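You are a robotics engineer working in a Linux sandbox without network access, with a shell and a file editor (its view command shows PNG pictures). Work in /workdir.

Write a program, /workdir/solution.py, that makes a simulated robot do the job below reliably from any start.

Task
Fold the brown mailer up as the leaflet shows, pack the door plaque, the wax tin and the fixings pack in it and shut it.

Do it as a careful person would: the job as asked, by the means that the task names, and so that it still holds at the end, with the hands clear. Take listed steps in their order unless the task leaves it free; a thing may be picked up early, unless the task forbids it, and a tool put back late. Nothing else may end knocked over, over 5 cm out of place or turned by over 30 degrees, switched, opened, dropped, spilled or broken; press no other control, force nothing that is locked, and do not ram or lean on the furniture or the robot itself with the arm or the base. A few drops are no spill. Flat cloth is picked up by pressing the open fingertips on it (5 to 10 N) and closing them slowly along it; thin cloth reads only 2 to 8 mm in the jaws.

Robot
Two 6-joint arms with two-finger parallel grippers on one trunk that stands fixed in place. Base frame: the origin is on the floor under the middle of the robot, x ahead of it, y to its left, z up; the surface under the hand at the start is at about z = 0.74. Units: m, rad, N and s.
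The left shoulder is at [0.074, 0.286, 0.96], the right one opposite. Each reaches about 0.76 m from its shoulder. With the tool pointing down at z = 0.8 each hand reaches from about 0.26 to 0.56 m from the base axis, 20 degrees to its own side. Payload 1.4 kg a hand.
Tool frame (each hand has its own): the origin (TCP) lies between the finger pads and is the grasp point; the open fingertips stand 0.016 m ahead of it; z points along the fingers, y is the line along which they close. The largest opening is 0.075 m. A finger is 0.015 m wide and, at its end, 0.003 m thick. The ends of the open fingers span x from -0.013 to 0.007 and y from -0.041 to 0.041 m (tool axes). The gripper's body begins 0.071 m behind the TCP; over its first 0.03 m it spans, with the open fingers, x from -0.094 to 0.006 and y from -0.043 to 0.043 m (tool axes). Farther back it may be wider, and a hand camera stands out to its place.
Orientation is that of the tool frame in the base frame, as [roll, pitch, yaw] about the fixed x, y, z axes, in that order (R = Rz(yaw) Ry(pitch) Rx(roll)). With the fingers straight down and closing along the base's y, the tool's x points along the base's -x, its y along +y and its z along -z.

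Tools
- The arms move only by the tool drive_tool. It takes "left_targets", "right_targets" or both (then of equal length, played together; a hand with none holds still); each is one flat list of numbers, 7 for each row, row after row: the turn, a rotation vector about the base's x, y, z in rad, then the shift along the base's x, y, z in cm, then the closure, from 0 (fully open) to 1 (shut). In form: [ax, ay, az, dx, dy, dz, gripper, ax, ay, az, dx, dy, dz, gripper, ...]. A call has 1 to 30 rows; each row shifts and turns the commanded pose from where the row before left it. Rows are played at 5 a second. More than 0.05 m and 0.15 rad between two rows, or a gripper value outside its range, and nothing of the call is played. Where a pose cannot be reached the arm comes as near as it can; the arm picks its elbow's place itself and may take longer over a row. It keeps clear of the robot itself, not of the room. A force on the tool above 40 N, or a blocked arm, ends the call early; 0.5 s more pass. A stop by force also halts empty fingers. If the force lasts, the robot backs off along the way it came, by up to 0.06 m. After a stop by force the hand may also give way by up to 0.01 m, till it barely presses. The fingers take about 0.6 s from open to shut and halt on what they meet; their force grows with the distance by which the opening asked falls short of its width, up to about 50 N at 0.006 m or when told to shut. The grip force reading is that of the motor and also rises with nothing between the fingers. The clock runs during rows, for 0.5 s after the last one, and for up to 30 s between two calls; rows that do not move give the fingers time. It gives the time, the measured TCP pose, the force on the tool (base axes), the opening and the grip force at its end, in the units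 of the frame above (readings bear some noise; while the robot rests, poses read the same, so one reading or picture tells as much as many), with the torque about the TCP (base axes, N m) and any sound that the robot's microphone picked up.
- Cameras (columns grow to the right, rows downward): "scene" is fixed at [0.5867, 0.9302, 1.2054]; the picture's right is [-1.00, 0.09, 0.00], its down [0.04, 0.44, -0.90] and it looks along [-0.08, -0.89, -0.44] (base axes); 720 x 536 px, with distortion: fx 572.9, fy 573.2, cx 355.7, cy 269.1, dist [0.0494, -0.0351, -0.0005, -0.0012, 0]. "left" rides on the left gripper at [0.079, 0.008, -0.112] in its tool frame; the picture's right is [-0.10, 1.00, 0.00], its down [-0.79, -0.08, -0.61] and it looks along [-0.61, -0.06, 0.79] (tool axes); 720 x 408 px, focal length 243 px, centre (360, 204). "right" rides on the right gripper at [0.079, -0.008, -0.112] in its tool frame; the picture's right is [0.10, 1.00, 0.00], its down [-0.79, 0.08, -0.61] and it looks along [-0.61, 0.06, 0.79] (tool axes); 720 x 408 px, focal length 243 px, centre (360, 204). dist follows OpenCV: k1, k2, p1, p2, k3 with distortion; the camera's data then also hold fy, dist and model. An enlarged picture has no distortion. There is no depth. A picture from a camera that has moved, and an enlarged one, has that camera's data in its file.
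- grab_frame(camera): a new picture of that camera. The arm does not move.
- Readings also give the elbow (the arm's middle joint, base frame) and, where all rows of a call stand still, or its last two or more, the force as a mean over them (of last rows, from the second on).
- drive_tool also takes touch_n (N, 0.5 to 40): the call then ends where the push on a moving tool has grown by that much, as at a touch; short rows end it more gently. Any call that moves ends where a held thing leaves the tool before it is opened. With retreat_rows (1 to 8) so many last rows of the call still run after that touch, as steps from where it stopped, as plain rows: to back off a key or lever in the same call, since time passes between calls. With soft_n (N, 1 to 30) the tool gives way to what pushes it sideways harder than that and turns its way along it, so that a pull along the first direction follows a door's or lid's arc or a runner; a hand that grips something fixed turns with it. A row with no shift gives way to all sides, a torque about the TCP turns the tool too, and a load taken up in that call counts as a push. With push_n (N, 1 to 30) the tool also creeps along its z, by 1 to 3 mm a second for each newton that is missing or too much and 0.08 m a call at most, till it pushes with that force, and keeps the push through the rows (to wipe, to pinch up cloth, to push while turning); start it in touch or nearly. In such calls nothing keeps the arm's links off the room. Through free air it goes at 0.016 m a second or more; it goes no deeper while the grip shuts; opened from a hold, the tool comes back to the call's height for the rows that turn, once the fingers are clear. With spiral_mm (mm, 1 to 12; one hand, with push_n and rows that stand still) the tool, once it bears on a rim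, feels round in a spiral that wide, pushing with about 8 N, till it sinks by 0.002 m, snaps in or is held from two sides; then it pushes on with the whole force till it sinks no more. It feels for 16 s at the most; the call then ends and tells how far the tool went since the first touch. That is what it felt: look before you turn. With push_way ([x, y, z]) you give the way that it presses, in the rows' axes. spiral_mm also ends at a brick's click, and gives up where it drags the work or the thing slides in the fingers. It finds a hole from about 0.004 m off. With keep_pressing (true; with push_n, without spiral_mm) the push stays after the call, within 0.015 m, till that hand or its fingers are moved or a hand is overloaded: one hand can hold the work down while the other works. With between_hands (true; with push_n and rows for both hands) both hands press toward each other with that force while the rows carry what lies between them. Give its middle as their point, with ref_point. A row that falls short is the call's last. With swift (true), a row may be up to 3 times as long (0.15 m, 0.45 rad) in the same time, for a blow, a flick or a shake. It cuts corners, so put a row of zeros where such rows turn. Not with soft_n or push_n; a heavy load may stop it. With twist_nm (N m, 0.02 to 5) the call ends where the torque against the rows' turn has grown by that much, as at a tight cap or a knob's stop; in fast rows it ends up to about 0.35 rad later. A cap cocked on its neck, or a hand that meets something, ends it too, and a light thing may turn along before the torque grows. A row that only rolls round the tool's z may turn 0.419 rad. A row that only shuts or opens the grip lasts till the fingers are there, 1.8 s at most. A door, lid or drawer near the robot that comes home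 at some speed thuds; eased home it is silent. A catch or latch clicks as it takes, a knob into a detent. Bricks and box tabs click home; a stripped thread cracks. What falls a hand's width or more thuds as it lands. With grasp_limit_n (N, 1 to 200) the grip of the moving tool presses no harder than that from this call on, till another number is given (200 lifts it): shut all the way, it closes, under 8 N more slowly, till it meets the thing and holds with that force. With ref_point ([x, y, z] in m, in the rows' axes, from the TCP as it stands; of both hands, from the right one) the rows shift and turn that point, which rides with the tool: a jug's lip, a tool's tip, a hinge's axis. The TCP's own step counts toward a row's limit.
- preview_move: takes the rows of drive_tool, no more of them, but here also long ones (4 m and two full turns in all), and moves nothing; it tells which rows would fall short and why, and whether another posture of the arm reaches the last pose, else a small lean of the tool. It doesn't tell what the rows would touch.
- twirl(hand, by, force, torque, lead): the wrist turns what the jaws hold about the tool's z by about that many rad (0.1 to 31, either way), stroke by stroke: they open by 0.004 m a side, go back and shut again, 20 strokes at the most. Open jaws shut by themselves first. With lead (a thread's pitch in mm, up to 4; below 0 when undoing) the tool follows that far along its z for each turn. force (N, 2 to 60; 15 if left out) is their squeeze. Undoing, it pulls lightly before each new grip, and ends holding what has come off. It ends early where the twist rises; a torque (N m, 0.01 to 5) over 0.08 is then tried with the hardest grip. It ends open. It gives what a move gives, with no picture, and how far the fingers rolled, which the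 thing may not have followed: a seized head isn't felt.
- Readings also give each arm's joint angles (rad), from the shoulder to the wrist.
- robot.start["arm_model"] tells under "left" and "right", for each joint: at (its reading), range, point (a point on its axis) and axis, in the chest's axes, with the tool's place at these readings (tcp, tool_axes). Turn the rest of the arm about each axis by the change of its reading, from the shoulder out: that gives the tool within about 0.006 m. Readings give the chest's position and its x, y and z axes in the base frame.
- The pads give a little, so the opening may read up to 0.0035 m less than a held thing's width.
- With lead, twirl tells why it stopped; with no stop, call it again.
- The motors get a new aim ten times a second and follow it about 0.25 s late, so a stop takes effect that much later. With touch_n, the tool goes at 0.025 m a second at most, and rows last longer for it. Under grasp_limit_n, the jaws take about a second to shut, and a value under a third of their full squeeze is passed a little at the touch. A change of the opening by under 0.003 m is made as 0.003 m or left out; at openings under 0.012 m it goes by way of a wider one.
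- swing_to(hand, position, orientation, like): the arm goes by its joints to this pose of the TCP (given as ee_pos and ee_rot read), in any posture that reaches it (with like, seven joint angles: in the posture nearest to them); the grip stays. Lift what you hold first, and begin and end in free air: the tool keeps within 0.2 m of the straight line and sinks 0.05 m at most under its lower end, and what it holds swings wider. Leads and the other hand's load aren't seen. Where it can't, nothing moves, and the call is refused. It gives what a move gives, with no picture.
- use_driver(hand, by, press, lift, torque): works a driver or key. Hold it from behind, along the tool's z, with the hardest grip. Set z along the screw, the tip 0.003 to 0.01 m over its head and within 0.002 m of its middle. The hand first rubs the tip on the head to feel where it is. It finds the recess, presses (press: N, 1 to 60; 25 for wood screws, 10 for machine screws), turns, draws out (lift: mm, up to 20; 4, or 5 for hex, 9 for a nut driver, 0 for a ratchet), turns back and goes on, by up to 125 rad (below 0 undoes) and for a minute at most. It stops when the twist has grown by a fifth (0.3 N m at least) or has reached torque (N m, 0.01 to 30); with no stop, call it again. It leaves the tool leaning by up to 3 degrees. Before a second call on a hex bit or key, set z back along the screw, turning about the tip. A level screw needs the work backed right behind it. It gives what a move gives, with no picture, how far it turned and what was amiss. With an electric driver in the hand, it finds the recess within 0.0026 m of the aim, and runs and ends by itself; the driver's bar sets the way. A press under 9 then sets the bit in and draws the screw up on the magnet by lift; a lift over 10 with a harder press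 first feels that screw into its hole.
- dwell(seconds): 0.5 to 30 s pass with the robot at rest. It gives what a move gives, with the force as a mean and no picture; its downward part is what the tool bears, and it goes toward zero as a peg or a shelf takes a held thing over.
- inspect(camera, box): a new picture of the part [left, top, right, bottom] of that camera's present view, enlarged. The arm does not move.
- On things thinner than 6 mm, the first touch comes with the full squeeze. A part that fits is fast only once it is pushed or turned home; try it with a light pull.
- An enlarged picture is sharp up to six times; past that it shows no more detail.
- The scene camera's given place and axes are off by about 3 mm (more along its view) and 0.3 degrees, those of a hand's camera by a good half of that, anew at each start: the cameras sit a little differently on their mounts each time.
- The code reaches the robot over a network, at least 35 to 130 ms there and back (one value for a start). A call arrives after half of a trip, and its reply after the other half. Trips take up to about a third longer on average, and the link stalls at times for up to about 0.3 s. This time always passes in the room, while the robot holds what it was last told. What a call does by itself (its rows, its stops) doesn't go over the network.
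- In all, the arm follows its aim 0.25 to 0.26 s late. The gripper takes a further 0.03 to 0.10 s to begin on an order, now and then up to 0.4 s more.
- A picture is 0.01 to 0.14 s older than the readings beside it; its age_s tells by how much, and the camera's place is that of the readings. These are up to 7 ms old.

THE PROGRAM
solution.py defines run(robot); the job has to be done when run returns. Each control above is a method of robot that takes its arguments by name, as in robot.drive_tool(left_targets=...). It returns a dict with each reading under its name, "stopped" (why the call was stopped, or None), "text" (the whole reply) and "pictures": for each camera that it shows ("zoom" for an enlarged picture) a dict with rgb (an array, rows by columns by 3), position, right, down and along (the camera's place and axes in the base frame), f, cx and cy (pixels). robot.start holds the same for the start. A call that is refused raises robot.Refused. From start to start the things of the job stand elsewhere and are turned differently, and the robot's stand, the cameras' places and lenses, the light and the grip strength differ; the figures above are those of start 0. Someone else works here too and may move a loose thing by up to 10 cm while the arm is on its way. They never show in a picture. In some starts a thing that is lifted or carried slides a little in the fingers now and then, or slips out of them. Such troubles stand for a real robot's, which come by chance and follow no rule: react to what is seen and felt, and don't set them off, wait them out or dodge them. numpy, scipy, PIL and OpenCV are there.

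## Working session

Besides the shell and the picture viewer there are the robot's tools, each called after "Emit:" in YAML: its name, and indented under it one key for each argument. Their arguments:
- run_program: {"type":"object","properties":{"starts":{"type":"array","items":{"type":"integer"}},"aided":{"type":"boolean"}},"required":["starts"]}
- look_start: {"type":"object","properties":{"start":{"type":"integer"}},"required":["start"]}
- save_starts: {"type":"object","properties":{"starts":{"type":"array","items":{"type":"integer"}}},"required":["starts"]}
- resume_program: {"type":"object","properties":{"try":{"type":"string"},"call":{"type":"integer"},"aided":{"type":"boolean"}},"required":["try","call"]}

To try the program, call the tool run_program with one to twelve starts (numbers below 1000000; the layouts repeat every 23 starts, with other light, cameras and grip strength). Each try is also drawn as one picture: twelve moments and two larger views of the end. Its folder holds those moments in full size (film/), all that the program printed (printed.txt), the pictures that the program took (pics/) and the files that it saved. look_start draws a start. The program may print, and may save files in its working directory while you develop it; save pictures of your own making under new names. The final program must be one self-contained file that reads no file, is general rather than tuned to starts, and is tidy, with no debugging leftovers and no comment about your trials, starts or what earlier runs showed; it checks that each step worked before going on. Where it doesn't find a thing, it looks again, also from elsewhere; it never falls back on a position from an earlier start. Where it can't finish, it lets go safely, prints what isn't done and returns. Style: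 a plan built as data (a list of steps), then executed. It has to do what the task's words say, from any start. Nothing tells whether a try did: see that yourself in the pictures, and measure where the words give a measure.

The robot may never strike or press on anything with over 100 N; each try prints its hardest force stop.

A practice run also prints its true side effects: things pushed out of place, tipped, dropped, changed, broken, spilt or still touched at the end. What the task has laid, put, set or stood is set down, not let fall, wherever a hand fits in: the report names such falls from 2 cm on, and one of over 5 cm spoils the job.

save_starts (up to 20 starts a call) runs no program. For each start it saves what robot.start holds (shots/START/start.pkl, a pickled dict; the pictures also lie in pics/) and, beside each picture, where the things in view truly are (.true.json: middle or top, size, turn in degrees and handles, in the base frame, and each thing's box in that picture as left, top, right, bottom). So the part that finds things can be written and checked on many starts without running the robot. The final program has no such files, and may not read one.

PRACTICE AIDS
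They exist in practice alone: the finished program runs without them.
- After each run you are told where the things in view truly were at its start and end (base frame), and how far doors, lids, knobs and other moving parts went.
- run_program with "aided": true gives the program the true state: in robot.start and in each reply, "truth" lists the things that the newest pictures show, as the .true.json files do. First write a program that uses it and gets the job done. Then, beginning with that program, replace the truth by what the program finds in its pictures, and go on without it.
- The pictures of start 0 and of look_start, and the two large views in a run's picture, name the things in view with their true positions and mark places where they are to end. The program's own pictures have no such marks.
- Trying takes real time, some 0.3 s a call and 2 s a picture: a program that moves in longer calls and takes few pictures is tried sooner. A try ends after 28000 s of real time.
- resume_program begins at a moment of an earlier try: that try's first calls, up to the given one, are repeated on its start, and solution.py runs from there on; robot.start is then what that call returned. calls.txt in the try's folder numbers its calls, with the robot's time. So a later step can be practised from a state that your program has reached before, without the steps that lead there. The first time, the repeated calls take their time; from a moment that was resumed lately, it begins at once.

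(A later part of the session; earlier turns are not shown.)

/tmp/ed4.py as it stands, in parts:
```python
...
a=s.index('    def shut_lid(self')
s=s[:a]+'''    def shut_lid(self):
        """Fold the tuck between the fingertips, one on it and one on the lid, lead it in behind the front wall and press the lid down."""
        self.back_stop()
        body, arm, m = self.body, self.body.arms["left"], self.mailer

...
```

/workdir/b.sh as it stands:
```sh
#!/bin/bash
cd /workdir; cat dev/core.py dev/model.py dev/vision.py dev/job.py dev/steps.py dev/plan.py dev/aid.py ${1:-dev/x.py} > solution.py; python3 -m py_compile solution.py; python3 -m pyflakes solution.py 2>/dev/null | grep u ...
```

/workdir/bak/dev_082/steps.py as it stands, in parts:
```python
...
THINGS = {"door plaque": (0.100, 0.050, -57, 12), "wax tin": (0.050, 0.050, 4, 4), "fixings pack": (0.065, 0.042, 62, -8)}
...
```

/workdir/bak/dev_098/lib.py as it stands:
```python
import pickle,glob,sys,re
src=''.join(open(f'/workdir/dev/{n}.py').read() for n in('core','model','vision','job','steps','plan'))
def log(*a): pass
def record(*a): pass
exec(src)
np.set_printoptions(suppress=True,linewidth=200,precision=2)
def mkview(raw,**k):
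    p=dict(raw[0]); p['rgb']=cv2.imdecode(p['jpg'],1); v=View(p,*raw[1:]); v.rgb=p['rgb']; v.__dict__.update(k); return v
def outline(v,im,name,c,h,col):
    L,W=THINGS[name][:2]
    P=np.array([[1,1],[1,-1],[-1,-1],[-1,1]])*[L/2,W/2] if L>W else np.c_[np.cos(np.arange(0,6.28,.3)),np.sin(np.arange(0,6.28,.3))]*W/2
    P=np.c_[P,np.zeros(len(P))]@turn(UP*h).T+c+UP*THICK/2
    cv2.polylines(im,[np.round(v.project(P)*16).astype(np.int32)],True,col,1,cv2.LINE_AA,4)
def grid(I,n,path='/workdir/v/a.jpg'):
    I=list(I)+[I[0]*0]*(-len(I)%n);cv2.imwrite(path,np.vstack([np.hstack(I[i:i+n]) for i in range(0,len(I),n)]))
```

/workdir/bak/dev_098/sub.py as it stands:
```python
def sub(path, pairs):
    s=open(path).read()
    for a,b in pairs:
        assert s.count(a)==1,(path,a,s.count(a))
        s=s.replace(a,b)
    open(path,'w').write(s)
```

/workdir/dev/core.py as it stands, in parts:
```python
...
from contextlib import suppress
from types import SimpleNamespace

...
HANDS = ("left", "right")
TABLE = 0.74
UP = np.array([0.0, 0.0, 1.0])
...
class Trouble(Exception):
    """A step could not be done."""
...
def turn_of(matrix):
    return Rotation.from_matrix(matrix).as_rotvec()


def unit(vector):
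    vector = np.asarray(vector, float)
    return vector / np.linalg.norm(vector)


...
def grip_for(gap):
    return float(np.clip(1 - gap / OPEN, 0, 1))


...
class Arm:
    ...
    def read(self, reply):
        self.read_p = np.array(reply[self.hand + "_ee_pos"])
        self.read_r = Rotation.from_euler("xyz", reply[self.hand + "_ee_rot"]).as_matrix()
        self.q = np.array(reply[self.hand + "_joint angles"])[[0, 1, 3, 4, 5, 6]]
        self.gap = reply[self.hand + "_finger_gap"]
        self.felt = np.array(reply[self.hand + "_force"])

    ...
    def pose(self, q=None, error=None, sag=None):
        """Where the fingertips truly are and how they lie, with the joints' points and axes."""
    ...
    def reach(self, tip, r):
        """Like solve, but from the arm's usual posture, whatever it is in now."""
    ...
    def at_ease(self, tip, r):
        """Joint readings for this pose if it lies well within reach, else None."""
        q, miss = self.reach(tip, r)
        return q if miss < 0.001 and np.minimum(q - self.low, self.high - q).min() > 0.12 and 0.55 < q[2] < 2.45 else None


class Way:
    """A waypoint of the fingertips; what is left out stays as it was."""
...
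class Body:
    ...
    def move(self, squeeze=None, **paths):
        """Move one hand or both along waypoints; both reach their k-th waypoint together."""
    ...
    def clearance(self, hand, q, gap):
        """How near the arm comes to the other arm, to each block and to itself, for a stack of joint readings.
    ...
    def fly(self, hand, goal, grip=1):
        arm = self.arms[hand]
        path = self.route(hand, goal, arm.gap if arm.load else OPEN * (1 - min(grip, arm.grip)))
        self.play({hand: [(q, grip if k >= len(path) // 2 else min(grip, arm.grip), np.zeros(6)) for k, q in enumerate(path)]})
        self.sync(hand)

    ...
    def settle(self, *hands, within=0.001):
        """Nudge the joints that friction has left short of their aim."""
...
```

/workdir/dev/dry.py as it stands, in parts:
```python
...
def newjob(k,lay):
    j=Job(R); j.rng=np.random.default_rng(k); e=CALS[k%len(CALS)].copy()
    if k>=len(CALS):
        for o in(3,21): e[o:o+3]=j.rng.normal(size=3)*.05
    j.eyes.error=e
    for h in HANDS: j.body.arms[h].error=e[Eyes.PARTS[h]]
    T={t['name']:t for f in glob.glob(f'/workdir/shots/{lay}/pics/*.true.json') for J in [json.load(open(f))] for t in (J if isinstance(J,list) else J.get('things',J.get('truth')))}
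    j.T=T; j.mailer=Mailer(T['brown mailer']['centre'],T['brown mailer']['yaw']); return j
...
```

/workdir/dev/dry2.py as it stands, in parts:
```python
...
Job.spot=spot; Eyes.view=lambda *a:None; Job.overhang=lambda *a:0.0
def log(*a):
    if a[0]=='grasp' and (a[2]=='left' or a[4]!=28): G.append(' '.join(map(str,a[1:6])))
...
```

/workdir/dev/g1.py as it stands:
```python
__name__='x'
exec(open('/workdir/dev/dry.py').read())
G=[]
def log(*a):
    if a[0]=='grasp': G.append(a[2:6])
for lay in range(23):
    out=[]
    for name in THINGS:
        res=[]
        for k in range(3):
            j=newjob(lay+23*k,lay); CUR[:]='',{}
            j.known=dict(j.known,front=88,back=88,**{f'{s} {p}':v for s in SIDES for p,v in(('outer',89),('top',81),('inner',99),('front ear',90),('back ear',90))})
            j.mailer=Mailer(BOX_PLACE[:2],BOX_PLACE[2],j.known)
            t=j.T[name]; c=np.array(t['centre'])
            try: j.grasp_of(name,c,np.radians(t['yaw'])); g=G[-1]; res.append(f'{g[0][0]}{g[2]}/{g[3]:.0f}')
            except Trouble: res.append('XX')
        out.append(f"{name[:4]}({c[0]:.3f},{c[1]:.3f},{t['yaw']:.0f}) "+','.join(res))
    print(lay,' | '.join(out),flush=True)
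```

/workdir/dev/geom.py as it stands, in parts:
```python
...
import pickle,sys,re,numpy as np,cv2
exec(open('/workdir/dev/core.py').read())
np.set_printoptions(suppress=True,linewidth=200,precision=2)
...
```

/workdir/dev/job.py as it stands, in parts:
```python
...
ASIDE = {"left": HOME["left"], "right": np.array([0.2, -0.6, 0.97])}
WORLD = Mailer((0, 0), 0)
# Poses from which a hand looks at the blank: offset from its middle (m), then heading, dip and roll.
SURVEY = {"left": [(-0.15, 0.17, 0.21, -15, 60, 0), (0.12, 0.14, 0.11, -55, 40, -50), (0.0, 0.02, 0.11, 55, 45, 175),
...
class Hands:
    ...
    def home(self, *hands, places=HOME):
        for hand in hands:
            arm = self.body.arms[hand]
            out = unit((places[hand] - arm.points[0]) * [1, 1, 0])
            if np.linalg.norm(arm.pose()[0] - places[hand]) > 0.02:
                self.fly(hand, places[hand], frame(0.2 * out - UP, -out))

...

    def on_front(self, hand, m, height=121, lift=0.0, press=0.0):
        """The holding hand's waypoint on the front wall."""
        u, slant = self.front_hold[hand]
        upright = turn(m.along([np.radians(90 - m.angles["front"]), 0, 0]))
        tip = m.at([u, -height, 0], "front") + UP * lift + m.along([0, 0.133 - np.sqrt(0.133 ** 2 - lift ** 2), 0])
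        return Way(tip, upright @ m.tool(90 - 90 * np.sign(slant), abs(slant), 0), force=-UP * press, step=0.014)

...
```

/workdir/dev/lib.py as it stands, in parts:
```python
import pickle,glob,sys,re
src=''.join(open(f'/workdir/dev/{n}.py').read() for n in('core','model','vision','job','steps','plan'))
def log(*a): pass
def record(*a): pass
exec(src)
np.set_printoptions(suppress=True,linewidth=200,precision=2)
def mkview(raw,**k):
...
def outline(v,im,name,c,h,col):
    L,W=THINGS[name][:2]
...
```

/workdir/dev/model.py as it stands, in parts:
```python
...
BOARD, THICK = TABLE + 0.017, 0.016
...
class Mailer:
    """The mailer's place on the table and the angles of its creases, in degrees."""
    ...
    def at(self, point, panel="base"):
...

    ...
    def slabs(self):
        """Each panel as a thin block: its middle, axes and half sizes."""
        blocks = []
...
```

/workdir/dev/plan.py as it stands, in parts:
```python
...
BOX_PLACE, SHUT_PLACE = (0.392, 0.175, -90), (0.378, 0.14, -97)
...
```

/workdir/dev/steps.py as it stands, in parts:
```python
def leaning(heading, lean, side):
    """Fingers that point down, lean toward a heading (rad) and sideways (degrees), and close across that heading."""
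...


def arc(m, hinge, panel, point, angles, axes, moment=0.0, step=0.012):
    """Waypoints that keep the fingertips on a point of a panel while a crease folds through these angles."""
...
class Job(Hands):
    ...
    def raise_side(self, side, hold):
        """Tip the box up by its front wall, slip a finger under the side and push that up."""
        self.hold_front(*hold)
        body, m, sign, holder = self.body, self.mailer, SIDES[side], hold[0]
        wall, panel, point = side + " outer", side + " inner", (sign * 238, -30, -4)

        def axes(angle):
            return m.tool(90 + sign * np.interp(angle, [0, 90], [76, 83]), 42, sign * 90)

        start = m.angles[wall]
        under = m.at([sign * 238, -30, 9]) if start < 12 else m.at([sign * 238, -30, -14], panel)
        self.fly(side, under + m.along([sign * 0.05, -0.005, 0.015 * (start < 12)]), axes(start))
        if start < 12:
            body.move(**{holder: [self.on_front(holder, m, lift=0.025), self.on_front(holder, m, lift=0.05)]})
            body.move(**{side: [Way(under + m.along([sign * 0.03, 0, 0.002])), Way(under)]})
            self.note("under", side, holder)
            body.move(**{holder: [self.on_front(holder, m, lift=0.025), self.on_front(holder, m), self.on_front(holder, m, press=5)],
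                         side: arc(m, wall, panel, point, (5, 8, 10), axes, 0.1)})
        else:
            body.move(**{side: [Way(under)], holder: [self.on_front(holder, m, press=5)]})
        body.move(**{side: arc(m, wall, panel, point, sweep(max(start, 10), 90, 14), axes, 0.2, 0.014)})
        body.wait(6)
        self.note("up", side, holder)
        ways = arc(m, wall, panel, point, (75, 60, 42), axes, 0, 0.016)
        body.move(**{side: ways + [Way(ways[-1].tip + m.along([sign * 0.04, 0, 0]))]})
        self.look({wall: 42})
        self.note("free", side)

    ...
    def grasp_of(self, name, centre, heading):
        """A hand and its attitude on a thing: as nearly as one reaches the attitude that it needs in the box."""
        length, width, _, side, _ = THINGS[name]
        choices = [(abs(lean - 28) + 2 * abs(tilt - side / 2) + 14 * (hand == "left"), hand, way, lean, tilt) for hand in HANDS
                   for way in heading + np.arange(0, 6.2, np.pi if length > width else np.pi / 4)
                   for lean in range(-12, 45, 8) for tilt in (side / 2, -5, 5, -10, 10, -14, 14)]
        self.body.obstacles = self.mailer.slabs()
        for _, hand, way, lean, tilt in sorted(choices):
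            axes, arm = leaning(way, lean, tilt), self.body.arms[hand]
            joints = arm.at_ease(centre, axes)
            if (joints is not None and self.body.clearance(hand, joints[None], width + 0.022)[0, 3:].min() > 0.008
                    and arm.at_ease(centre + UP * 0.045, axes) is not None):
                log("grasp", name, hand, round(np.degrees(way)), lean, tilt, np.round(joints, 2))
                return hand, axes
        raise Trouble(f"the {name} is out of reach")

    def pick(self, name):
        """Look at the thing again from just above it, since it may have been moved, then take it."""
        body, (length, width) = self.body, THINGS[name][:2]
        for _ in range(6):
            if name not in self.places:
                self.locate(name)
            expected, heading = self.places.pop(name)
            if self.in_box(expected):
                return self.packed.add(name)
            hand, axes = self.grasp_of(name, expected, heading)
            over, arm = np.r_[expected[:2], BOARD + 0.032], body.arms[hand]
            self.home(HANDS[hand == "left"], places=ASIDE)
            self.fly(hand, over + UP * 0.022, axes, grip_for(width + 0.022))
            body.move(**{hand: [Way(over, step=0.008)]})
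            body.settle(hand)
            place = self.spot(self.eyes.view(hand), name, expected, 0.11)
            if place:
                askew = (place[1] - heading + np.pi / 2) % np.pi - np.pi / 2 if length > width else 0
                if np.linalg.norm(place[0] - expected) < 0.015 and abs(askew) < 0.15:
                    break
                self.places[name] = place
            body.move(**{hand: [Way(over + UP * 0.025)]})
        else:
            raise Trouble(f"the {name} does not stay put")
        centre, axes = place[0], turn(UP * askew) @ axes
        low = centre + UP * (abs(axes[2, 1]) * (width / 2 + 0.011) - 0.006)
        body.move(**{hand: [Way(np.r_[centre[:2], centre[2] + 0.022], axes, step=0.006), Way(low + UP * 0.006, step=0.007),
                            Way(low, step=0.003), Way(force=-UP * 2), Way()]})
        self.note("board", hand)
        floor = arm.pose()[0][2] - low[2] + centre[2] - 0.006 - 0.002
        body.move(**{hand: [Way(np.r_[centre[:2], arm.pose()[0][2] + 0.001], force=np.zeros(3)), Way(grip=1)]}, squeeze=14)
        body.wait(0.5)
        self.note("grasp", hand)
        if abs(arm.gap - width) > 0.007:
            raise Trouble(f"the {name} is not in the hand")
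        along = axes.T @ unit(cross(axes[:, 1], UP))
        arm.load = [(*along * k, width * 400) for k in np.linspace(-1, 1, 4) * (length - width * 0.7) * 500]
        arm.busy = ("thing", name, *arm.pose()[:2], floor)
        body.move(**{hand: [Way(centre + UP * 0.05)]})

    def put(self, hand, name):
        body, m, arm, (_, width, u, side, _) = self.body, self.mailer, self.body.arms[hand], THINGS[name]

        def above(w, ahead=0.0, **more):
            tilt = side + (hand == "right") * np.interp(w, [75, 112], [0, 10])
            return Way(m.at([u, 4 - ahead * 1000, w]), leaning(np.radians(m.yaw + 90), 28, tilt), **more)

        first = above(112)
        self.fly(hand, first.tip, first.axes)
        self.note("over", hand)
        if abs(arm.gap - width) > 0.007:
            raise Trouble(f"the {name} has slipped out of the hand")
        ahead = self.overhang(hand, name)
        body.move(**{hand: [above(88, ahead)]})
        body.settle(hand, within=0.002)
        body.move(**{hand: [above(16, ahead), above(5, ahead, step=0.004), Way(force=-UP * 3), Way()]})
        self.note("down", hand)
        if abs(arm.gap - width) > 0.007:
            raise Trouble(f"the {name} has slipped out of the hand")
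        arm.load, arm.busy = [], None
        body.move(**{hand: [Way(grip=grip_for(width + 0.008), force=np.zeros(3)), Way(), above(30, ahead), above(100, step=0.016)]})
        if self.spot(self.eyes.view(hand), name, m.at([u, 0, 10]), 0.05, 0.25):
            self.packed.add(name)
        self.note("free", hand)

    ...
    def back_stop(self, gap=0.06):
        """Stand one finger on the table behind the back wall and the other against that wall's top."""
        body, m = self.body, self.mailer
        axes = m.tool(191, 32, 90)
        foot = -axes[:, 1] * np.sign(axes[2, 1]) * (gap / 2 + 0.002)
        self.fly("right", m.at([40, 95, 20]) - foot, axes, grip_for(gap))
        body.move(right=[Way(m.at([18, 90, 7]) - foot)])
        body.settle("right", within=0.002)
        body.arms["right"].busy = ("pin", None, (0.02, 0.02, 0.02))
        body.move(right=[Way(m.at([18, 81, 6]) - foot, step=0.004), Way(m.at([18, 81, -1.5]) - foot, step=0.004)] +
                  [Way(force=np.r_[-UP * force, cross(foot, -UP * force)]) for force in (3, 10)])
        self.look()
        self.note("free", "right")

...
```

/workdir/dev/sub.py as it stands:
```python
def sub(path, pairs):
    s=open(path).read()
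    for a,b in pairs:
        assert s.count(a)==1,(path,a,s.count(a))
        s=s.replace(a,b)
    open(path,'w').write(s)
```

```bash
cd /workdir && cp -r dev bak/dev_099 && cat > /tmp/ed.py <<'EOF'
import sys; sys.path.insert(0,'/workdir/dev')
from sub import sub
sub('/workdir/dev/steps.py',[
('''        """A hand and its attitude on a thing: as nearly as one reaches the attitude that it needs in the box."""
        length, width, _, side, _ = THINGS[name]
        choices = [(abs(lean - 28) + 2 * abs(tilt - side / 2) + 14 * (hand == "left"), hand, way, lean, tilt) for hand in HANDS
                   for way in heading + np.arange(0, 6.2, np.pi if length > width else np.pi / 4)
                   for lean in range(-12, 45, 8) for tilt in (side / 2, -5, 5, -10, 10, -14, 14)]
        self.body.obstacles = self.mailer.slabs()
        for _, hand, way, lean, tilt in sorted(choices):
            axes, arm = leaning(way, lean, tilt), self.body.arms[hand]
            joints = arm.at_ease(centre, axes)
            if (joints is not None and self.body.clearance(hand, joints[None], width + 0.022)[0, 3:].min() > 0.008
                    and arm.at_ease(centre + UP * 0.045, axes) is not None):
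                log("grasp", name, hand, round(np.degrees(way)), lean, tilt, np.round(joints, 2))
                return hand, axes
        raise Trouble(f"the {name} is out of reach")
''','''        """A hand, its attitude and its opening on a thing, or None: as nearly as one reaches the attitude that it needs in the box.

        A sideways tilt lifts one finger toward the thing's top, so it is kept small."""
        length, width, _, side, _ = THINGS[name]
        choices = [(abs(lean - 28) + 2 * abs(tilt - side / 2) + 14 * (hand == "left") + 20 * (abs(tilt) > 6) + 12 * (spare < 0.02),
                    hand, way, lean, tilt, width + spare) for hand in HANDS
                   for way in heading + np.arange(0, 6.2, np.pi if length > width else np.pi / 4)
                   for lean in range(-12, 45, 8) for tilt in (side / 2, -6, 6, -10, 10) for spare in (0.022, 0.014)]
        self.body.obstacles = self.mailer.slabs()
        for _, hand, way, lean, tilt, gap in sorted(choices):
            axes = leaning(way, lean, tilt)
            if self.has_room(hand, centre, axes, gap):
                log("grasp", name, hand, round(np.degrees(way)), lean, tilt, gap)
                return hand, axes, gap

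    def has_room(self, hand, tip, axes, gap):
        arm = self.body.arms[hand]
        joints = arm.at_ease(tip, axes)
        return (joints is not None and self.body.clearance(hand, joints[None], gap)[0, 3:].min() > 0.008
                and arm.at_ease(tip + UP * 0.045, axes) is not None)
''')])
EOF
python3 /tmp/ed.py; sed -i 's/try: j.grasp_of(name,c,np.radians(t\[.yaw.\])); g=G\[-1\]; res.append(f.{g\[0\]\[0\]}{g\[2\]}\/{g\[3\]:.0f}.)/try: G.clear(); j.grasp_of(name,c,np.radians(t["yaw"])); g=G[-1]; res.append(f"{g[0][0]}{g[2]}\/{g[3]:.0f}"+"s"*(g[4]-THINGS[name][1]<.02))/; s/except Trouble/except IndexError/; s/a\[2:6\]/a[2:7]/; s/for lay in range(23)/for lay in eval(sys.argv[1])/; s/range(3)/range(int(sys.argv[2]))/' dev/g1.py; time python3 dev/g1.py '[6,7,19,15,20,16,9]' 8
```

```text
6 door(0.390,-0.305,88) r28/6,r28/6,r28/6,r28/6,r28/6,r28/6,r28/6,r28/6 | wax (0.310,-0.299,85) r28/2,r28/2,r28/2,r28/2,r28/2,r28/2,r28/2,r28/2 | fixi(0.230,-0.292,80) l36/-6,l44/-6,l44/-4,l44/-4,l44/-4,l36/-4,l36/-4,l44/-4
7 door(0.227,-0.204,-93) r-4/6s,l36/-6s,r-4/6s,r-4/6s,r-4/6s,r-4/6s,r-4/6s,l28/-6s | wax (0.306,-0.212,-96) r28/2,l28/2,r20/2,r28/2,r20/2,r28/2,r28/2,r28/2 | fixi(0.386,-0.220,-101) r28/-4,r28/-4,r28/-4,r28/-4,r28/-4,r28/-4,r28/-4,r28/-4
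19 door(0.225,-0.096,-77) r36/10,r28/10s,l-4/-6s,r28/10,r36/10,l-4/-6s,r28/10,r28/10s | wax (0.304,-0.082,-80) r28/2,r28/2,r28/2,r28/2,r28/2,r28/2,r28/2,r28/2 | fixi(0.382,-0.068,-85) r28/-4,r28/-4,r28/-4,r28/-4,r28/-4,r28/-4,r28/-4,r28/-4
15 door(0.308,-0.344,18) r12/6,r12/6,r12/6,r12/6,r4/6,r12/6,r12/6,r12/6 | wax (0.287,-0.267,15) r20/6,r28/2,r20/2,r28/2,l36/2,r20/2,r28/2,r28/2 | fixi(0.266,-0.190,10) r-4/-4,r-4/-4,r-4/-4,r-4/-4,r-4/-4,r-4/-4,r-4/-4,r-4/-4
20 door(0.310,-0.181,-156) r12/6,r12/6,r4/6,r12/6,r12/6,r12/6,r12/6,r12/6 | wax (0.338,-0.256,-159) r28/2,r28/2,r28/2,r28/2,r28/2,r28/2,r28/2,r28/2 | fixi(0.367,-0.330,-164) r20/-4,r20/-4,r12/-4,r20/-4,r20/-4,r20/-4,r20/-4,r20/-4
16 door(0.299,-0.197,-20) r4/6,r4/6,r4/6,r-4/6,r4/6,r4/6,r4/6,r4/6 | wax (0.330,-0.123,-23) r28/2,r28/2,r28/2,r28/2,r28/2,r28/2,r28/2,r28/2 | fixi(0.361,-0.049,-28) r28/-4,r28/-4,r28/-4,r28/-4,r28/-4,r28/-4,r28/-4,r28/-4
9 door(0.303,-0.377,-27) r4/6,r4/6,r4/6,r4/6,r4/6,r4/6,r4/6,r4/6 | wax (0.343,-0.308,-30) r20/2,r28/2,r28/2,r28/2,r28/2,r28/2,r28/2,r28/2 | fixi(0.384,-0.239,-35) r28/-4,r28/-4,r28/-4,r28/-4,r28/-4,r28/-4,r28/-4,r28/-4
real	0m35.820s
user	0m35.921s
sys	0m0.060s
```

```bash
cd /workdir && cat > /tmp/ed.py <<'EOF'
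import sys; sys.path.insert(0,'/workdir/dev')
from sub import sub
sub('/workdir/dev/steps.py',[
('''    def pick(self, name):
''','''    def draw_out(self, name, centre):
        """Press a fingertip on a thing that no hand can grasp where it lies, and slide it a little toward the middle of the reach."""
        body, top = self.body, centre + UP * THICK / 2
        way = unit((EASY_REACH - top) * [1, 1, 0])
        end = top + way * 0.025
        for lean, hand, heading in product((20, 35, 50), ("right", "left"), np.arange(0, 6.2, 0.5)):
            axes = leaning(heading, lean, 0)
            if self.has_room(hand, top, axes, 0) and self.has_room(hand, end, axes, 0):
                log("draw", name, hand, round(np.degrees(heading)), lean)
                self.home(HANDS[hand == "left"], places=ASIDE)
                self.fly(hand, top + UP * 0.035, axes)
                body.settle(hand, within=0.002)
                return body.move(**{hand: [Way(top, step=0.005), Way(force=-UP * 4), Way(force=(way / 2 - UP) * 4), Way(end, step=0.004),
                                           Way(force=np.zeros(3)), Way(end + UP * 0.04)]})
        raise Trouble(f"the {name} is out of reach")

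    def pick(self, name):
'''),
('''            hand, axes = self.grasp_of(name, expected, heading)
''','''            grasp = self.grasp_of(name, expected, heading)
            if not grasp:
                self.draw_out(name, expected)
                continue
            hand, axes, gap = grasp
'''),
('axes, grip_for(width + 0.022))','axes, grip_for(gap))'),
('''        low = centre + UP * (abs(axes[2, 1]) * (width / 2 + 0.011) - 0.006)
''','''        slope = abs(axes[2, 1])
        low = centre + UP * (slope * gap / 2 - 0.006)
'''),
('''        body.move(**{hand: [Way(np.r_[centre[:2], arm.pose()[0][2] + 0.001], force=np.zeros(3)), Way(grip=1)]}, squeeze=14)
''','''        eased = np.r_[centre[:2], arm.pose()[0][2] + 0.001]
        body.move(**{hand: [Way(eased, force=np.zeros(3)), Way(eased - UP * slope * (gap - width) / 2, grip=1)]}, squeeze=14)
'''),
('''            body.move(**{holder: [self.on_front(holder, m, lift=0.025), self.on_front(holder, m), self.on_front(holder, m, press=5)],
                         side: arc(m, wall, panel, point, (5, 8, 10), axes, 0.1)})
''','''            body.move(**{holder: [self.on_front(holder, m, lift=0.025), self.on_front(holder, m, lift=0.01),
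                                  self.on_front(holder, m, step=0.003), self.on_front(holder, m, press=5)],
                         side: arc(m, wall, panel, point, (5, 7, 8, 10), axes, 0.1)})
''')])
sub('/workdir/dev/job.py',[
('height=121, lift=0.0, press=0.0):','height=121, lift=0.0, press=0.0, step=0.014):'),
('force=-UP * press, step=0.014)','force=-UP * press, step=step)'),
('WORLD = Mailer((0, 0), 0)\n','EASY_REACH = np.array([0.39, -0.2, TABLE])\nWORLD = Mailer((0, 0), 0)\n')])
sub('/workdir/dev/core.py',[('from types import','from itertools import product\nfrom types import')])
EOF
python3 /tmp/ed.py; grep -n "product" dev/*.py | head; grep -n -B6 -A6 "TROUBLE" runs/092_start100/log.txt | cut -c1-220; sed -n 1,3p runs/099_start303/printed.txt
```

```text
dev/core.py:5:from itertools import product
dev/steps.py:450:        for lean, hand, heading in product((20, 35, 50), ("right", "left"), np.arange(0, 6.2, 0.5)):
132-SAVED 334
133-== raise the left side wall 
134-   see#339 0.71 s232/301 l46/62 r91/147  err [-1,-4] 0.3 
135-#345 t621 grasp R[51,-71,58] e[-2,5,3] F[2,-1,0] gap2.7/36N | front=83 back=73 lid=-2 RFE=86 RBE=86 RO=44 LFE=82 LBE=82 | 401,183,-91.0 tilt2 
136-#349 t628 under L[-237,-41,7] e[0,-4,-2] F[-2,1,0] R[49,-65,100] e[2,0,-5] F[0,0,-2] gap2.7/35N | front=68 back=73 RFE=86 RBE=86 RO=44 LFE=82 | 399,178,-90.0 tilt20 
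137-   !#350 stops so far: 1, the hardest at 40 N stopped in row 5 (right hand): the force on the tool passed its limit at 40 N (the readings are from after the stop); the commanded pose is now the measured one
138:TROUBLE stopped in row 5 (right hand): the force on the tool passed its limit at 40 N (the readings are from after the stop); the commanded pose is now the measured one
139-   !#351 stops so far: 1, the hardest at 40 N
140-   !#352 stops so far: 1, the hardest at 40 N
141-   !#353 stops so far: 1, the hardest at 40 N
142-   !#354 stops so far: 1, the hardest at 40 N
143-   !#355 stops so far: 1, the hardest at 40 N
144-   !#356 stops so far: 1, the hardest at 40 N
Trouble while trying to pack the door plaque: a pose was out of reach
The mailer is folded, packed and shut.
```

```bash
cd /workdir && head -5 runs/099_start303/calls.txt; grep -n -i "reach" runs/099_start303/calls.txt | head; wc -l runs/099_start303/calls.txt; grep -l "out of reach" runs/09*/log.txt runs/08[6-9]*/log.txt
```

```text
1 3.8 s drive_tool
2 4.6 s swing_to
3 6.5 s drive_tool
4 7.3 s swing_to
5 7.4 s inspect
592 runs/099_start303/calls.txt
```

```bash
cd /workdir && sed -i 's/^def log(\*a):$/def log(*a):\n    if a[0]=="draw": G.append("DRAW")/' dev/dry2.py && time python3 dev/dry2.py pack 'range(46)'
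```

```text
0 10s [] pack.plaq:limR=5
1 10s [] pack.plaq:limR=5
2 7s [] pack.plaq:missR520=8 pack.plaq:missR522=5 pack.plaq:missR527=4
3 6s ['door plaque right 7 12 6.0', 'fixings pack right 359 12 -4.0']
4 10s ['door plaque right 1 20 6.0', 'fixings pack right 353 20 -4.0'] pack.plaq:limR=5 pack.plaq:missR527=7
5 10s [] pack.plaq:limR=5
6 12s ['fixings pack left 260 36 -6'] pack.plaq:limR=5 pack.pack:standL=2
7 11s ['door plaque right 87 -4 6.0'] pack.plaq:limR=5 pack.plaq:missR527=8
8 6s ['fixings pack right 265 12 -4.0'] pack.plaq:limR=5
9 7s ['door plaque right -27 4 6.0', 'wax tin right 60 20 2.0'] pack.plaq:standR=7
10 9s [] pack.plaq:limR=5
11 11s [] pack.plaq:limR=5
12 11s ['door plaque right -11 20 6.0'] pack.plaq:limR=5
13 11s [] pack.plaq:limR=5 pack.plaq:missR522=7 pack.plaq:missR527=6
14 12s [] pack.plaq:limR=6 pack.plaq:missR522=6 pack.plaq:missR527=5
15 10s ['door plaque right 18 12 6.0', 'wax tin right 105 20 6', 'fixings pack right 10 -4 -4.0'] pack.plaq:limR=5 pack.plaq:standR=4
16 9s ['door plaque right -20 4 6.0'] pack.plaq:limR=5 pack.plaq:standR=7 pack.plaq:missR522=6 pack.plaq:missR527=5
17 6s []
18 9s ['door plaque right 82 20 6.0'] pack.plaq:limR=5 pack.plaq:missR522=7 pack.plaq:missR527=6
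19 8s ['door plaque right 103 36 10'] pack.plaq:standR=6 pack.plaq:missR520=4 pack.plaq:missR522=1 pack.plaq:missR527=2
20 10s ['door plaque right 24 12 6.0', 'fixings pack right 16 20 -4.0'] pack.plaq:limR=5
21 10s [] pack.plaq:missR520=4 pack.plaq:missR522=1 pack.plaq:missR527=2
22 9s ['fixings pack right 11 20 -4.0'] pack.plaq:limR=5 pack.plaq:missR520=7 pack.plaq:missR522=3 pack.plaq:missR527=3
23 5s ['wax tin right 103 20 2.0']
24 10s [] pack.plaq:missR522=5 pack.plaq:missR527=4
25 9s ['door plaque right 78 4 6.0'] pack.plaq:limR=5
26 8s ['door plaque right 7 12 6.0', 'wax tin left -131 28 2.0', 'fixings pack right 359 20 -4.0']
27 10s ['door plaque right 1 20 6.0'] pack.plaq:limR=5 pack.plaq:missR522=7 pack.plaq:missR527=6
k28 pack the door plaque TROUBLE the door plaque does not stay put
{'door plaque': array([ 0.61, -0.17,  0.77]), 'wax tin': array([ 0.52, -0.3 ,  0.77]), 'fixings pack': array([ 0.34, -0.27,  0.77])}
28 55s ['DRAW', 'DRAW', 'DRAW', 'DRAW', 'DRAW', 'DRAW']
k29 pack the fixings pack TROUBLE the fixings pack is out of reach
{'door plaque': array([ 0.33, -0.3 ,  0.77]), 'wax tin': array([ 0.31, -0.33,  0.77]), 'fixings pack': array([ 0.18, -0.36,  0.77])}
29 17s [] pack.plaq:limR=5 pack.plaq:missR522=7 pack.plaq:missR527=6
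k30 pack the door plaque TROUBLE the door plaque is out of reach
{'door plaque': array([ 0.19, -0.21,  0.77]), 'wax tin': array([ 0.25, -0.2 ,  0.77]), 'fixings pack': array([ 0.43, -0.17,  0.77])}
30 4s []
31 6s [] pack.plaq:limR=5
32 17s ['door plaque right -27 -4 6.0'] pack.plaq:limR=5 pack.plaq:missR520=8 pack.plaq:missR522=3 pack.plaq:missR527=3
33 5s [] pack.plaq:limR=5
34 9s [] pack.plaq:limR=5 pack.plaq:missR522=7 pack.plaq:missR527=6
35 5s ['door plaque right -11 20 6.0'] pack.plaq:limR=5 pack.plaq:missR527=7
36 5s []
37 11s [] pack.plaq:limR=5
38 6s ['door plaque right 18 12 6.0', 'fixings pack right 10 12 -4.0'] pack.plaq:limR=5 pack.plaq:standR=7 pack.plaq:missR522=7 pack.plaq:missR527=6
39 10s ['door plaque right -20 4 6.0'] pack.plaq:missR522=5 pack.plaq:missR527=4
40 9s ['door plaque right 79 36 6.0'] pack.plaq:limR=5 pack.plaq:missR522=7 pack.plaq:missR527=6
41 10s [] pack.plaq:limR=5
42 10s [] pack.plaq:missR520=8 pack.plaq:missR522=4 pack.plaq:missR527=4
43 6s ['door plaque right 24 12 6.0', 'fixings pack right 16 20 -4.0'] pack.plaq:limR=5
44 11s [] pack.plaq:limR=5
45 15s [] pack.plaq:limR=5 pack.plaq:missR520=2 pack.plaq:missR522=-1 pack.plaq:missR527=-2 pack.pack:standR=7
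real	7m44.771s
user	7m44.723s
sys	0m0.160s
```

```bash
cd /workdir && for f in runs/09[2-8]*/log.txt runs/086*/log.txt; do awk -v f=${f:5:13} '/== pack the door/{p=1} /== pack the wax/{p=0} p&&/ (over|down) /{printf "%s ", $0; } p&&/door plaque +\[/{print "   ", $3,$4,$5,$6}' $f | sed 's/F\[[^]]*\]//; s/|.*|//' | cut -c1-150 | tr '\n' ' ' | sed "s/^/${f:5:13} /"; echo; done | cut -c1-250 | head -30; sed -n '/== pack the door/,/== pack the wax/p' runs/092_start100/log.txt | cut -c1-200
```

```text
== pack the door plaque 
   !#418 stops so far: 1, the hardest at 40 N
   !#419 stops so far: 1, the hardest at 40 N
   !#420 stops so far: 1, the hardest at 40 N
   !#421 stops so far: 1, the hardest at 40 N
   !#422 stops so far: 1, the hardest at 40 N
   !#423 stops so far: 1, the hardest at 40 N
   see#426 0.76 s201/241 l25/30 r67/103  err [-1,-4] 0.3 
   !#427 stops so far: 1, the hardest at 40 N
   !#428 stops so far: 1, the hardest at 40 N
   thing#429 door plaque 0.45 [472,-239,765] err [-2,-5,0] -6
   thing#429 wax tin 0.86 [396,-240,765] err [2,-6,0] -90
   thing#429 fixings pack 0.73 [314,-238,765] err [0,-4,0] 0
grasp door plaque right 87 28 6.0 [ 0.   0.8  1.6  0.8  1.1 -1.5]
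   !#430 stops so far: 1, the hardest at 40 N
   !#431 stops so far: 1, the hardest at 40 N
   !#432 stops so far: 1, the hardest at 40 N
   !#433 stops so far: 1, the hardest at 40 N
   !#434 stops so far: 1, the hardest at 40 N
   !#435 stops so far: 1, the hardest at 40 N
   !#436 stops so far: 1, the hardest at 40 N
   thing#437 door plaque 0.84 [474,-236,765] err [0,-2,0] 1
   !#438 stops so far: 1, the hardest at 40 N
#438 t780 board R[406,96,23] e[1,0,2] F[1,0,4] gap72.0/0N |  | 391,173,-91.9  
   !#439 stops so far: 1, the hardest at 40 N
   !#440 stops so far: 1, the hardest at 40 N
#440 t784 grasp R[407,95,25] e[1,-1,0] F[0,1,0] gap50.3/11N |  | 391,173,-91.9  
   !#441 stops so far: 1, the hardest at 40 N
   !#442 stops so far: 1, the hardest at 40 N
   !#443 stops so far: 1, the hardest at 40 N
#443 t793 over R[-52,0,111] e[0,-3,-1] F[3,-1,-1] gap50.3/11N | front=89 back=89 tuck=1 | 391,173,-92.0  
      door plaque  [-58,-2,112] 90 tilt 16
overhang 0.69 -1.0
   !#445 stops so far: 1, the hardest at 40 N
   !#446 stops so far: 1, the hardest at 40 N
   !#447 stops so far: 1, the hardest at 40 N
   !#448 stops so far: 1, the hardest at 40 N
   !#449 stops so far: 1, the hardest at 40 N
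   !#450 stops so far: 1, the hardest at 40 N
#450 t801 down R[-48,1,10] e[3,-2,5] F[0,0,3] gap50.4/12N | front=89 back=89 | 391,173,-92.0  
      door plaque  [-51,-1,12] 90 tilt 5
   !#451 stops so far: 1, the hardest at 40 N
   thing#452 door plaque 0.65 [412,220,751] err [20,-5,0] 0
#452 t804 free R[-55,2,104] e[-2,-2,4] F[1,0,-2] gap58.3/0N | front=89 back=89 tuck=1 | 391,173,-92.0  MISS 5
      door plaque  [-52,-1,10] 90 tilt 0
SAVED 452
== pack the wax tin sed: -e expression #1, char 19: unknown option to 's'
sed: -e expression #1, char 19: unknown option to 's'
sed: -e expression #1, char 19: unknown option to 's'
sed: -e expression #1, char 19: unknown option to 's'
sed: -e expression #1, char 19: unknown option to 's'
sed: -e expression #1, char 19: unknown option to 's'
sed: -e expression #1, char 19: unknown option to 's'
sed: -e expression #1, char 19: unknown option to 's'
sed: -e expression #1, char 19: unknown option to 's'
sed: -e expression #1, char 19: unknown option to 's'
sed: -e expression #1, char 19: unknown option to 's'
sed: -e expression #1, char 19: unknown option to 's'
sed: -e expression #1, char 19: unknown option to 's'
sed: -e expression #1, char 19: unknown option to 's'
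sed: -e expression #1, char 19: unknown option to 's'
sed: -e expression #1, char 19: unknown option to 's'
sed: -e expression #1, char 19: unknown option to 's'
sed: -e expression #1, char 17: unknown option to 's'
sed: -e expression #1, char 17: unknown option to 's'
sed: -e expression #1, char 17: unknown option to 's'
sed: -e expression #1, char 17: unknown option to 's'
sed: -e expression #1, char 17: unknown option to 's'
sed: -e expression #1, char 17: unknown option to 's'
sed: -e expression #1, char 17: unknown option to 's'
sed: -e expression #1, char 17: unknown option to 's'
sed: -e expression #1, char 17: unknown option to 's'
sed: -e expression #1, char 17: unknown option to 's'
sed: -e expression #1, char 17: unknown option to 's'
sed: -e expression #1, char 17: unknown option to 's'
```

```bash
cd /workdir && cat > dev/g2.py <<'EOF'
__name__='x'
exec(open('/workdir/dev/dry.py').read())
for k in (0,19,21,45,2,13,22):
    j=newjob(k,k%23); a=j.body.arms['right']; m=Mailer(BOX_PLACE[:2],BOX_PLACE[2],j.known)
    print(k,a.error[3:6])
    for w,t in ((112,22),(88,15.5),(88,22),(75,12),(75,18),(60,12),(40,12),(16,12)):
        tip=m.at([-57,4,w]); ax=leaning(np.radians(m.yaw+90),28,t)
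        q,miss=a.reach(tip,ax); p,r=a.pose(q)[:2]
        print('  ',w,t,q,'lim',np.minimum(q-a.low,a.high-q).round(2),f'dp{np.linalg.norm(p-tip)*1000:.1f} dr{np.degrees(np.linalg.norm(turn_of(r@ax.T))):.1f}')
print(a.low,a.high)
EOF
python3 dev/g2.py | head -40
```

```text
0 [ 0.04  0.02 -0.03]
   112 22 [1.02 1.05 0.78 0.68 1.77 1.08] lim [2.   1.01 0.74 0.85 1.33 0.98] dp0.0 dr0.0
   88 15.5 [1.04 1.34 0.26 1.01 1.83 1.07] lim [1.98 0.72 0.22 0.53 1.27 0.99] dp0.0 dr0.1
   88 22 [1.02 1.06 0.85 0.6  1.77 1.08] lim [2.   1.   0.82 0.94 1.33 0.98] dp0.0 dr0.0
   75 12 [1.05 1.24 0.51 0.88 1.87 1.06] lim [1.97 0.82 0.48 0.65 1.24 1.  ] dp9.9 dr1.3
   75 18 [1.03 1.17 0.67 0.73 1.81 1.07] lim [1.99 0.89 0.63 0.8  1.3  0.99] dp0.1 dr0.0
   60 12 [1.05 1.46 0.11 1.07 1.87 1.06] lim [1.97 0.6  0.07 0.46 1.24 1.  ] dp6.5 dr0.6
   40 12 [1.05 1.39 0.34 0.92 1.87 1.06] lim [1.97 0.67 0.3  0.62 1.24 1.  ] dp2.8 dr0.7
   16 12 [1.05 1.48 0.24 0.92 1.87 1.06] lim [1.97 0.58 0.2  0.61 1.24 1.  ] dp0.4 dr0.5
19 [ 0.02 -0.06  0.01]
   112 22 [1.04 1.15 0.57 0.81 1.85 1.04] lim [1.98 0.91 0.54 0.72 1.25 1.02] dp0.0 dr0.0
   88 15.5 [1.06 1.21 0.54 0.86 1.91 1.03] lim [1.96 0.85 0.5  0.67 1.2  1.03] dp10.9 dr1.5
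   88 22 [1.04 1.14 0.68 0.71 1.85 1.04] lim [1.98 0.92 0.65 0.82 1.25 1.02] dp0.0 dr0.0
   75 12 [1.07 1.26 0.47 0.93 1.94 1.02] lim [1.95 0.8  0.44 0.61 1.16 1.04] dp19.8 dr1.4
   75 18 [1.05 1.34 0.32 0.94 1.89 1.03] lim [1.97 0.72 0.29 0.6  1.22 1.03] dp0.0 dr0.0
   60 12 [1.07 1.42 0.19 1.05 1.94 1.02] lim [1.95 0.64 0.15 0.49 1.16 1.04] dp14.3 dr1.2
   40 12 [1.07 1.31 0.51 0.85 1.94 1.02] lim [1.95 0.75 0.47 0.69 1.16 1.04] dp15.7 dr1.3
   16 12 [1.07 1.33 0.55 0.77 1.94 1.02] lim [1.95 0.73 0.52 0.77 1.16 1.04] dp13.2 dr1.7
21 [-0.03  0.01  0.03]
   112 22 [1.02 1.17 0.54 0.87 1.79 1.02] lim [2.   0.89 0.51 0.67 1.32 1.04] dp0.0 dr0.0
   88 15.5 [1.04 1.24 0.47 0.94 1.85 1.  ] lim [1.98 0.82 0.44 0.59 1.26 1.06] dp12.4 dr0.9
   88 22 [1.02 1.16 0.66 0.76 1.79 1.02] lim [2.   0.9  0.62 0.77 1.32 1.04] dp0.0 dr0.0
   75 12 [1.05 1.26 0.47 0.96 1.88 0.99] lim [1.97 0.8  0.44 0.57 1.23 1.06] dp20.7 dr1.4
   75 18 [1.03 1.39 0.24 1.01 1.83 1.01] lim [1.99 0.67 0.2  0.52 1.28 1.05] dp0.1 dr0.2
   60 12 [1.05 1.29 0.47 0.94 1.88 1.  ] lim [1.97 0.77 0.44 0.6  1.23 1.06] dp18.7 dr1.3
   40 12 [1.05 1.33 0.47 0.9  1.88 1.  ] lim [1.97 0.73 0.44 0.63 1.23 1.06] dp16.5 dr1.2
   16 12 [1.05 1.37 0.47 0.86 1.88 1.  ] lim [1.97 0.69 0.44 0.68 1.23 1.06] dp14.7 dr1.0
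45 [-0.03  0.02  0.05]
   112 22 [1.   1.19 0.52 0.87 1.77 1.  ] lim [2.02 0.87 0.49 0.66 1.34 1.06] dp0.0 dr0.0
   88 15.5 [1.02 1.25 0.47 0.94 1.83 0.98] lim [2.   0.81 0.44 0.6  1.28 1.08] dp12.9 dr0.9
   88 22 [1.   1.17 0.64 0.77 1.77 1.  ] lim [2.02 0.89 0.61 0.77 1.34 1.06] dp0.0 dr0.0
   75 12 [1.03 1.27 0.47 0.96 1.86 0.97] lim [1.99 0.79 0.44 0.58 1.25 1.09] dp21.1 dr1.5
   75 18 [1.02 1.39 0.23 1.01 1.8  0.99] lim [2.   0.67 0.2  0.53 1.3  1.07] dp0.2 dr0.3
   60 12 [1.03 1.3  0.47 0.93 1.86 0.97] lim [1.99 0.76 0.44 0.6  1.25 1.09] dp19.1 dr1.3
   40 12 [1.03 1.33 0.47 0.9  1.86 0.97] lim [1.99 0.73 0.44 0.64 1.25 1.09] dp17.0 dr1.2
   16 12 [1.03 1.52 0.17 1.02 1.86 0.98] lim [1.99 0.54 0.14 0.52 1.25 1.08] dp12.8 dr0.8
2 [-0.01 -0.05  0.07]
   112 22 [1.04 1.11 0.65 0.8  1.85 0.99] lim [1.98 0.95 0.62 0.74 1.26 1.07] dp0.0 dr0.0
   88 15.5 [1.05 1.27 0.4  0.97 1.9  0.97] lim [1.97 0.79 0.37 0.57 1.2  1.09] dp6.2 dr0.7
   88 22 [1.04 1.11 0.74 0.71 1.85 0.99] lim [1.98 0.95 0.71 0.83 1.26 1.07] dp0.0 dr0.0
```

```bash
cd /workdir && cat > /tmp/ed.py <<'EOF'
import sys; sys.path.insert(0,'/workdir/dev')
from sub import sub
sub('/workdir/dev/steps.py',[
('''    def put(self, hand, name):
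        body, m, arm, (_, width, u, side, _) = self.body, self.mailer, self.body.arms[hand], THINGS[name]

        def above(w, ahead=0.0, **more):
            tilt = side + (hand == "right") * np.interp(w, [75, 112], [0, 10])
            return Way(m.at([u, 4 - ahead * 1000, w]), leaning(np.radians(m.yaw + 90), 28, tilt), **more)

        first = above(112)
''','''    def put(self, hand, name):
        """Lower the held thing into its place in the box; the right hand tilts toward its shoulder to reach the far end."""
        body, m, arm, (_, width, u, side, _) = self.body, self.mailer, self.body.arms[hand], THINGS[name]
        heading, extra = np.radians(m.yaw + 90), 0
        while hand == "right" and u < 0 and extra < 8 and arm.at_ease(m.at([u, 4, 45]), leaning(heading, 28, side + extra)) is None:
            extra += 2

        def above(w, ahead=0.0, **more):
            tilt = side + (hand == "right") * np.interp(w, [60, 112], [extra, max(10, extra + 5)])
            return Way(m.at([u, 4 - ahead * 1000, w]), leaning(heading, 28, tilt), **more)

        log("extra", extra)
        first = above(112)
''')])
EOF
python3 /tmp/ed.py; sed -i 's/^    if a\[0\]=="draw": G.append("DRAW")/&\n    if a[0]=="extra" and a[1]: G.append(a[1])/' dev/dry2.py; (python3 dev/dry2.py pack '[0,2,13,19]' & python3 dev/dry2.py pack '[21,22,45,14]' & python3 dev/dry2.py pack '[1,3,4,5]'; wait); nproc
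```

```text
0 9s [4]
2 6s [6]
13 8s [6]
19 7s ['door plaque right 103 36 10', 8] pack.plaq:standR=6
21 8s [8]
22 8s [6, 'fixings pack right 11 20 -4.0']
45 9s [8] pack.pack:standR=7
14 6s [6] pack.plaq:limR=6
1 7s [4]
3 9s ['door plaque right 7 12 6.0', 2, 'fixings pack right 359 12 -4.0']
4 9s ['door plaque right 1 20 6.0', 6, 'fixings pack right 353 20 -4.0']
5 7s [4]
2
```

```bash
cd /workdir && ./b.sh && python3 dev/dry.py 3 "raise the right side" "roll the right" 2>&1 | tail
```

```text
(no output)
```

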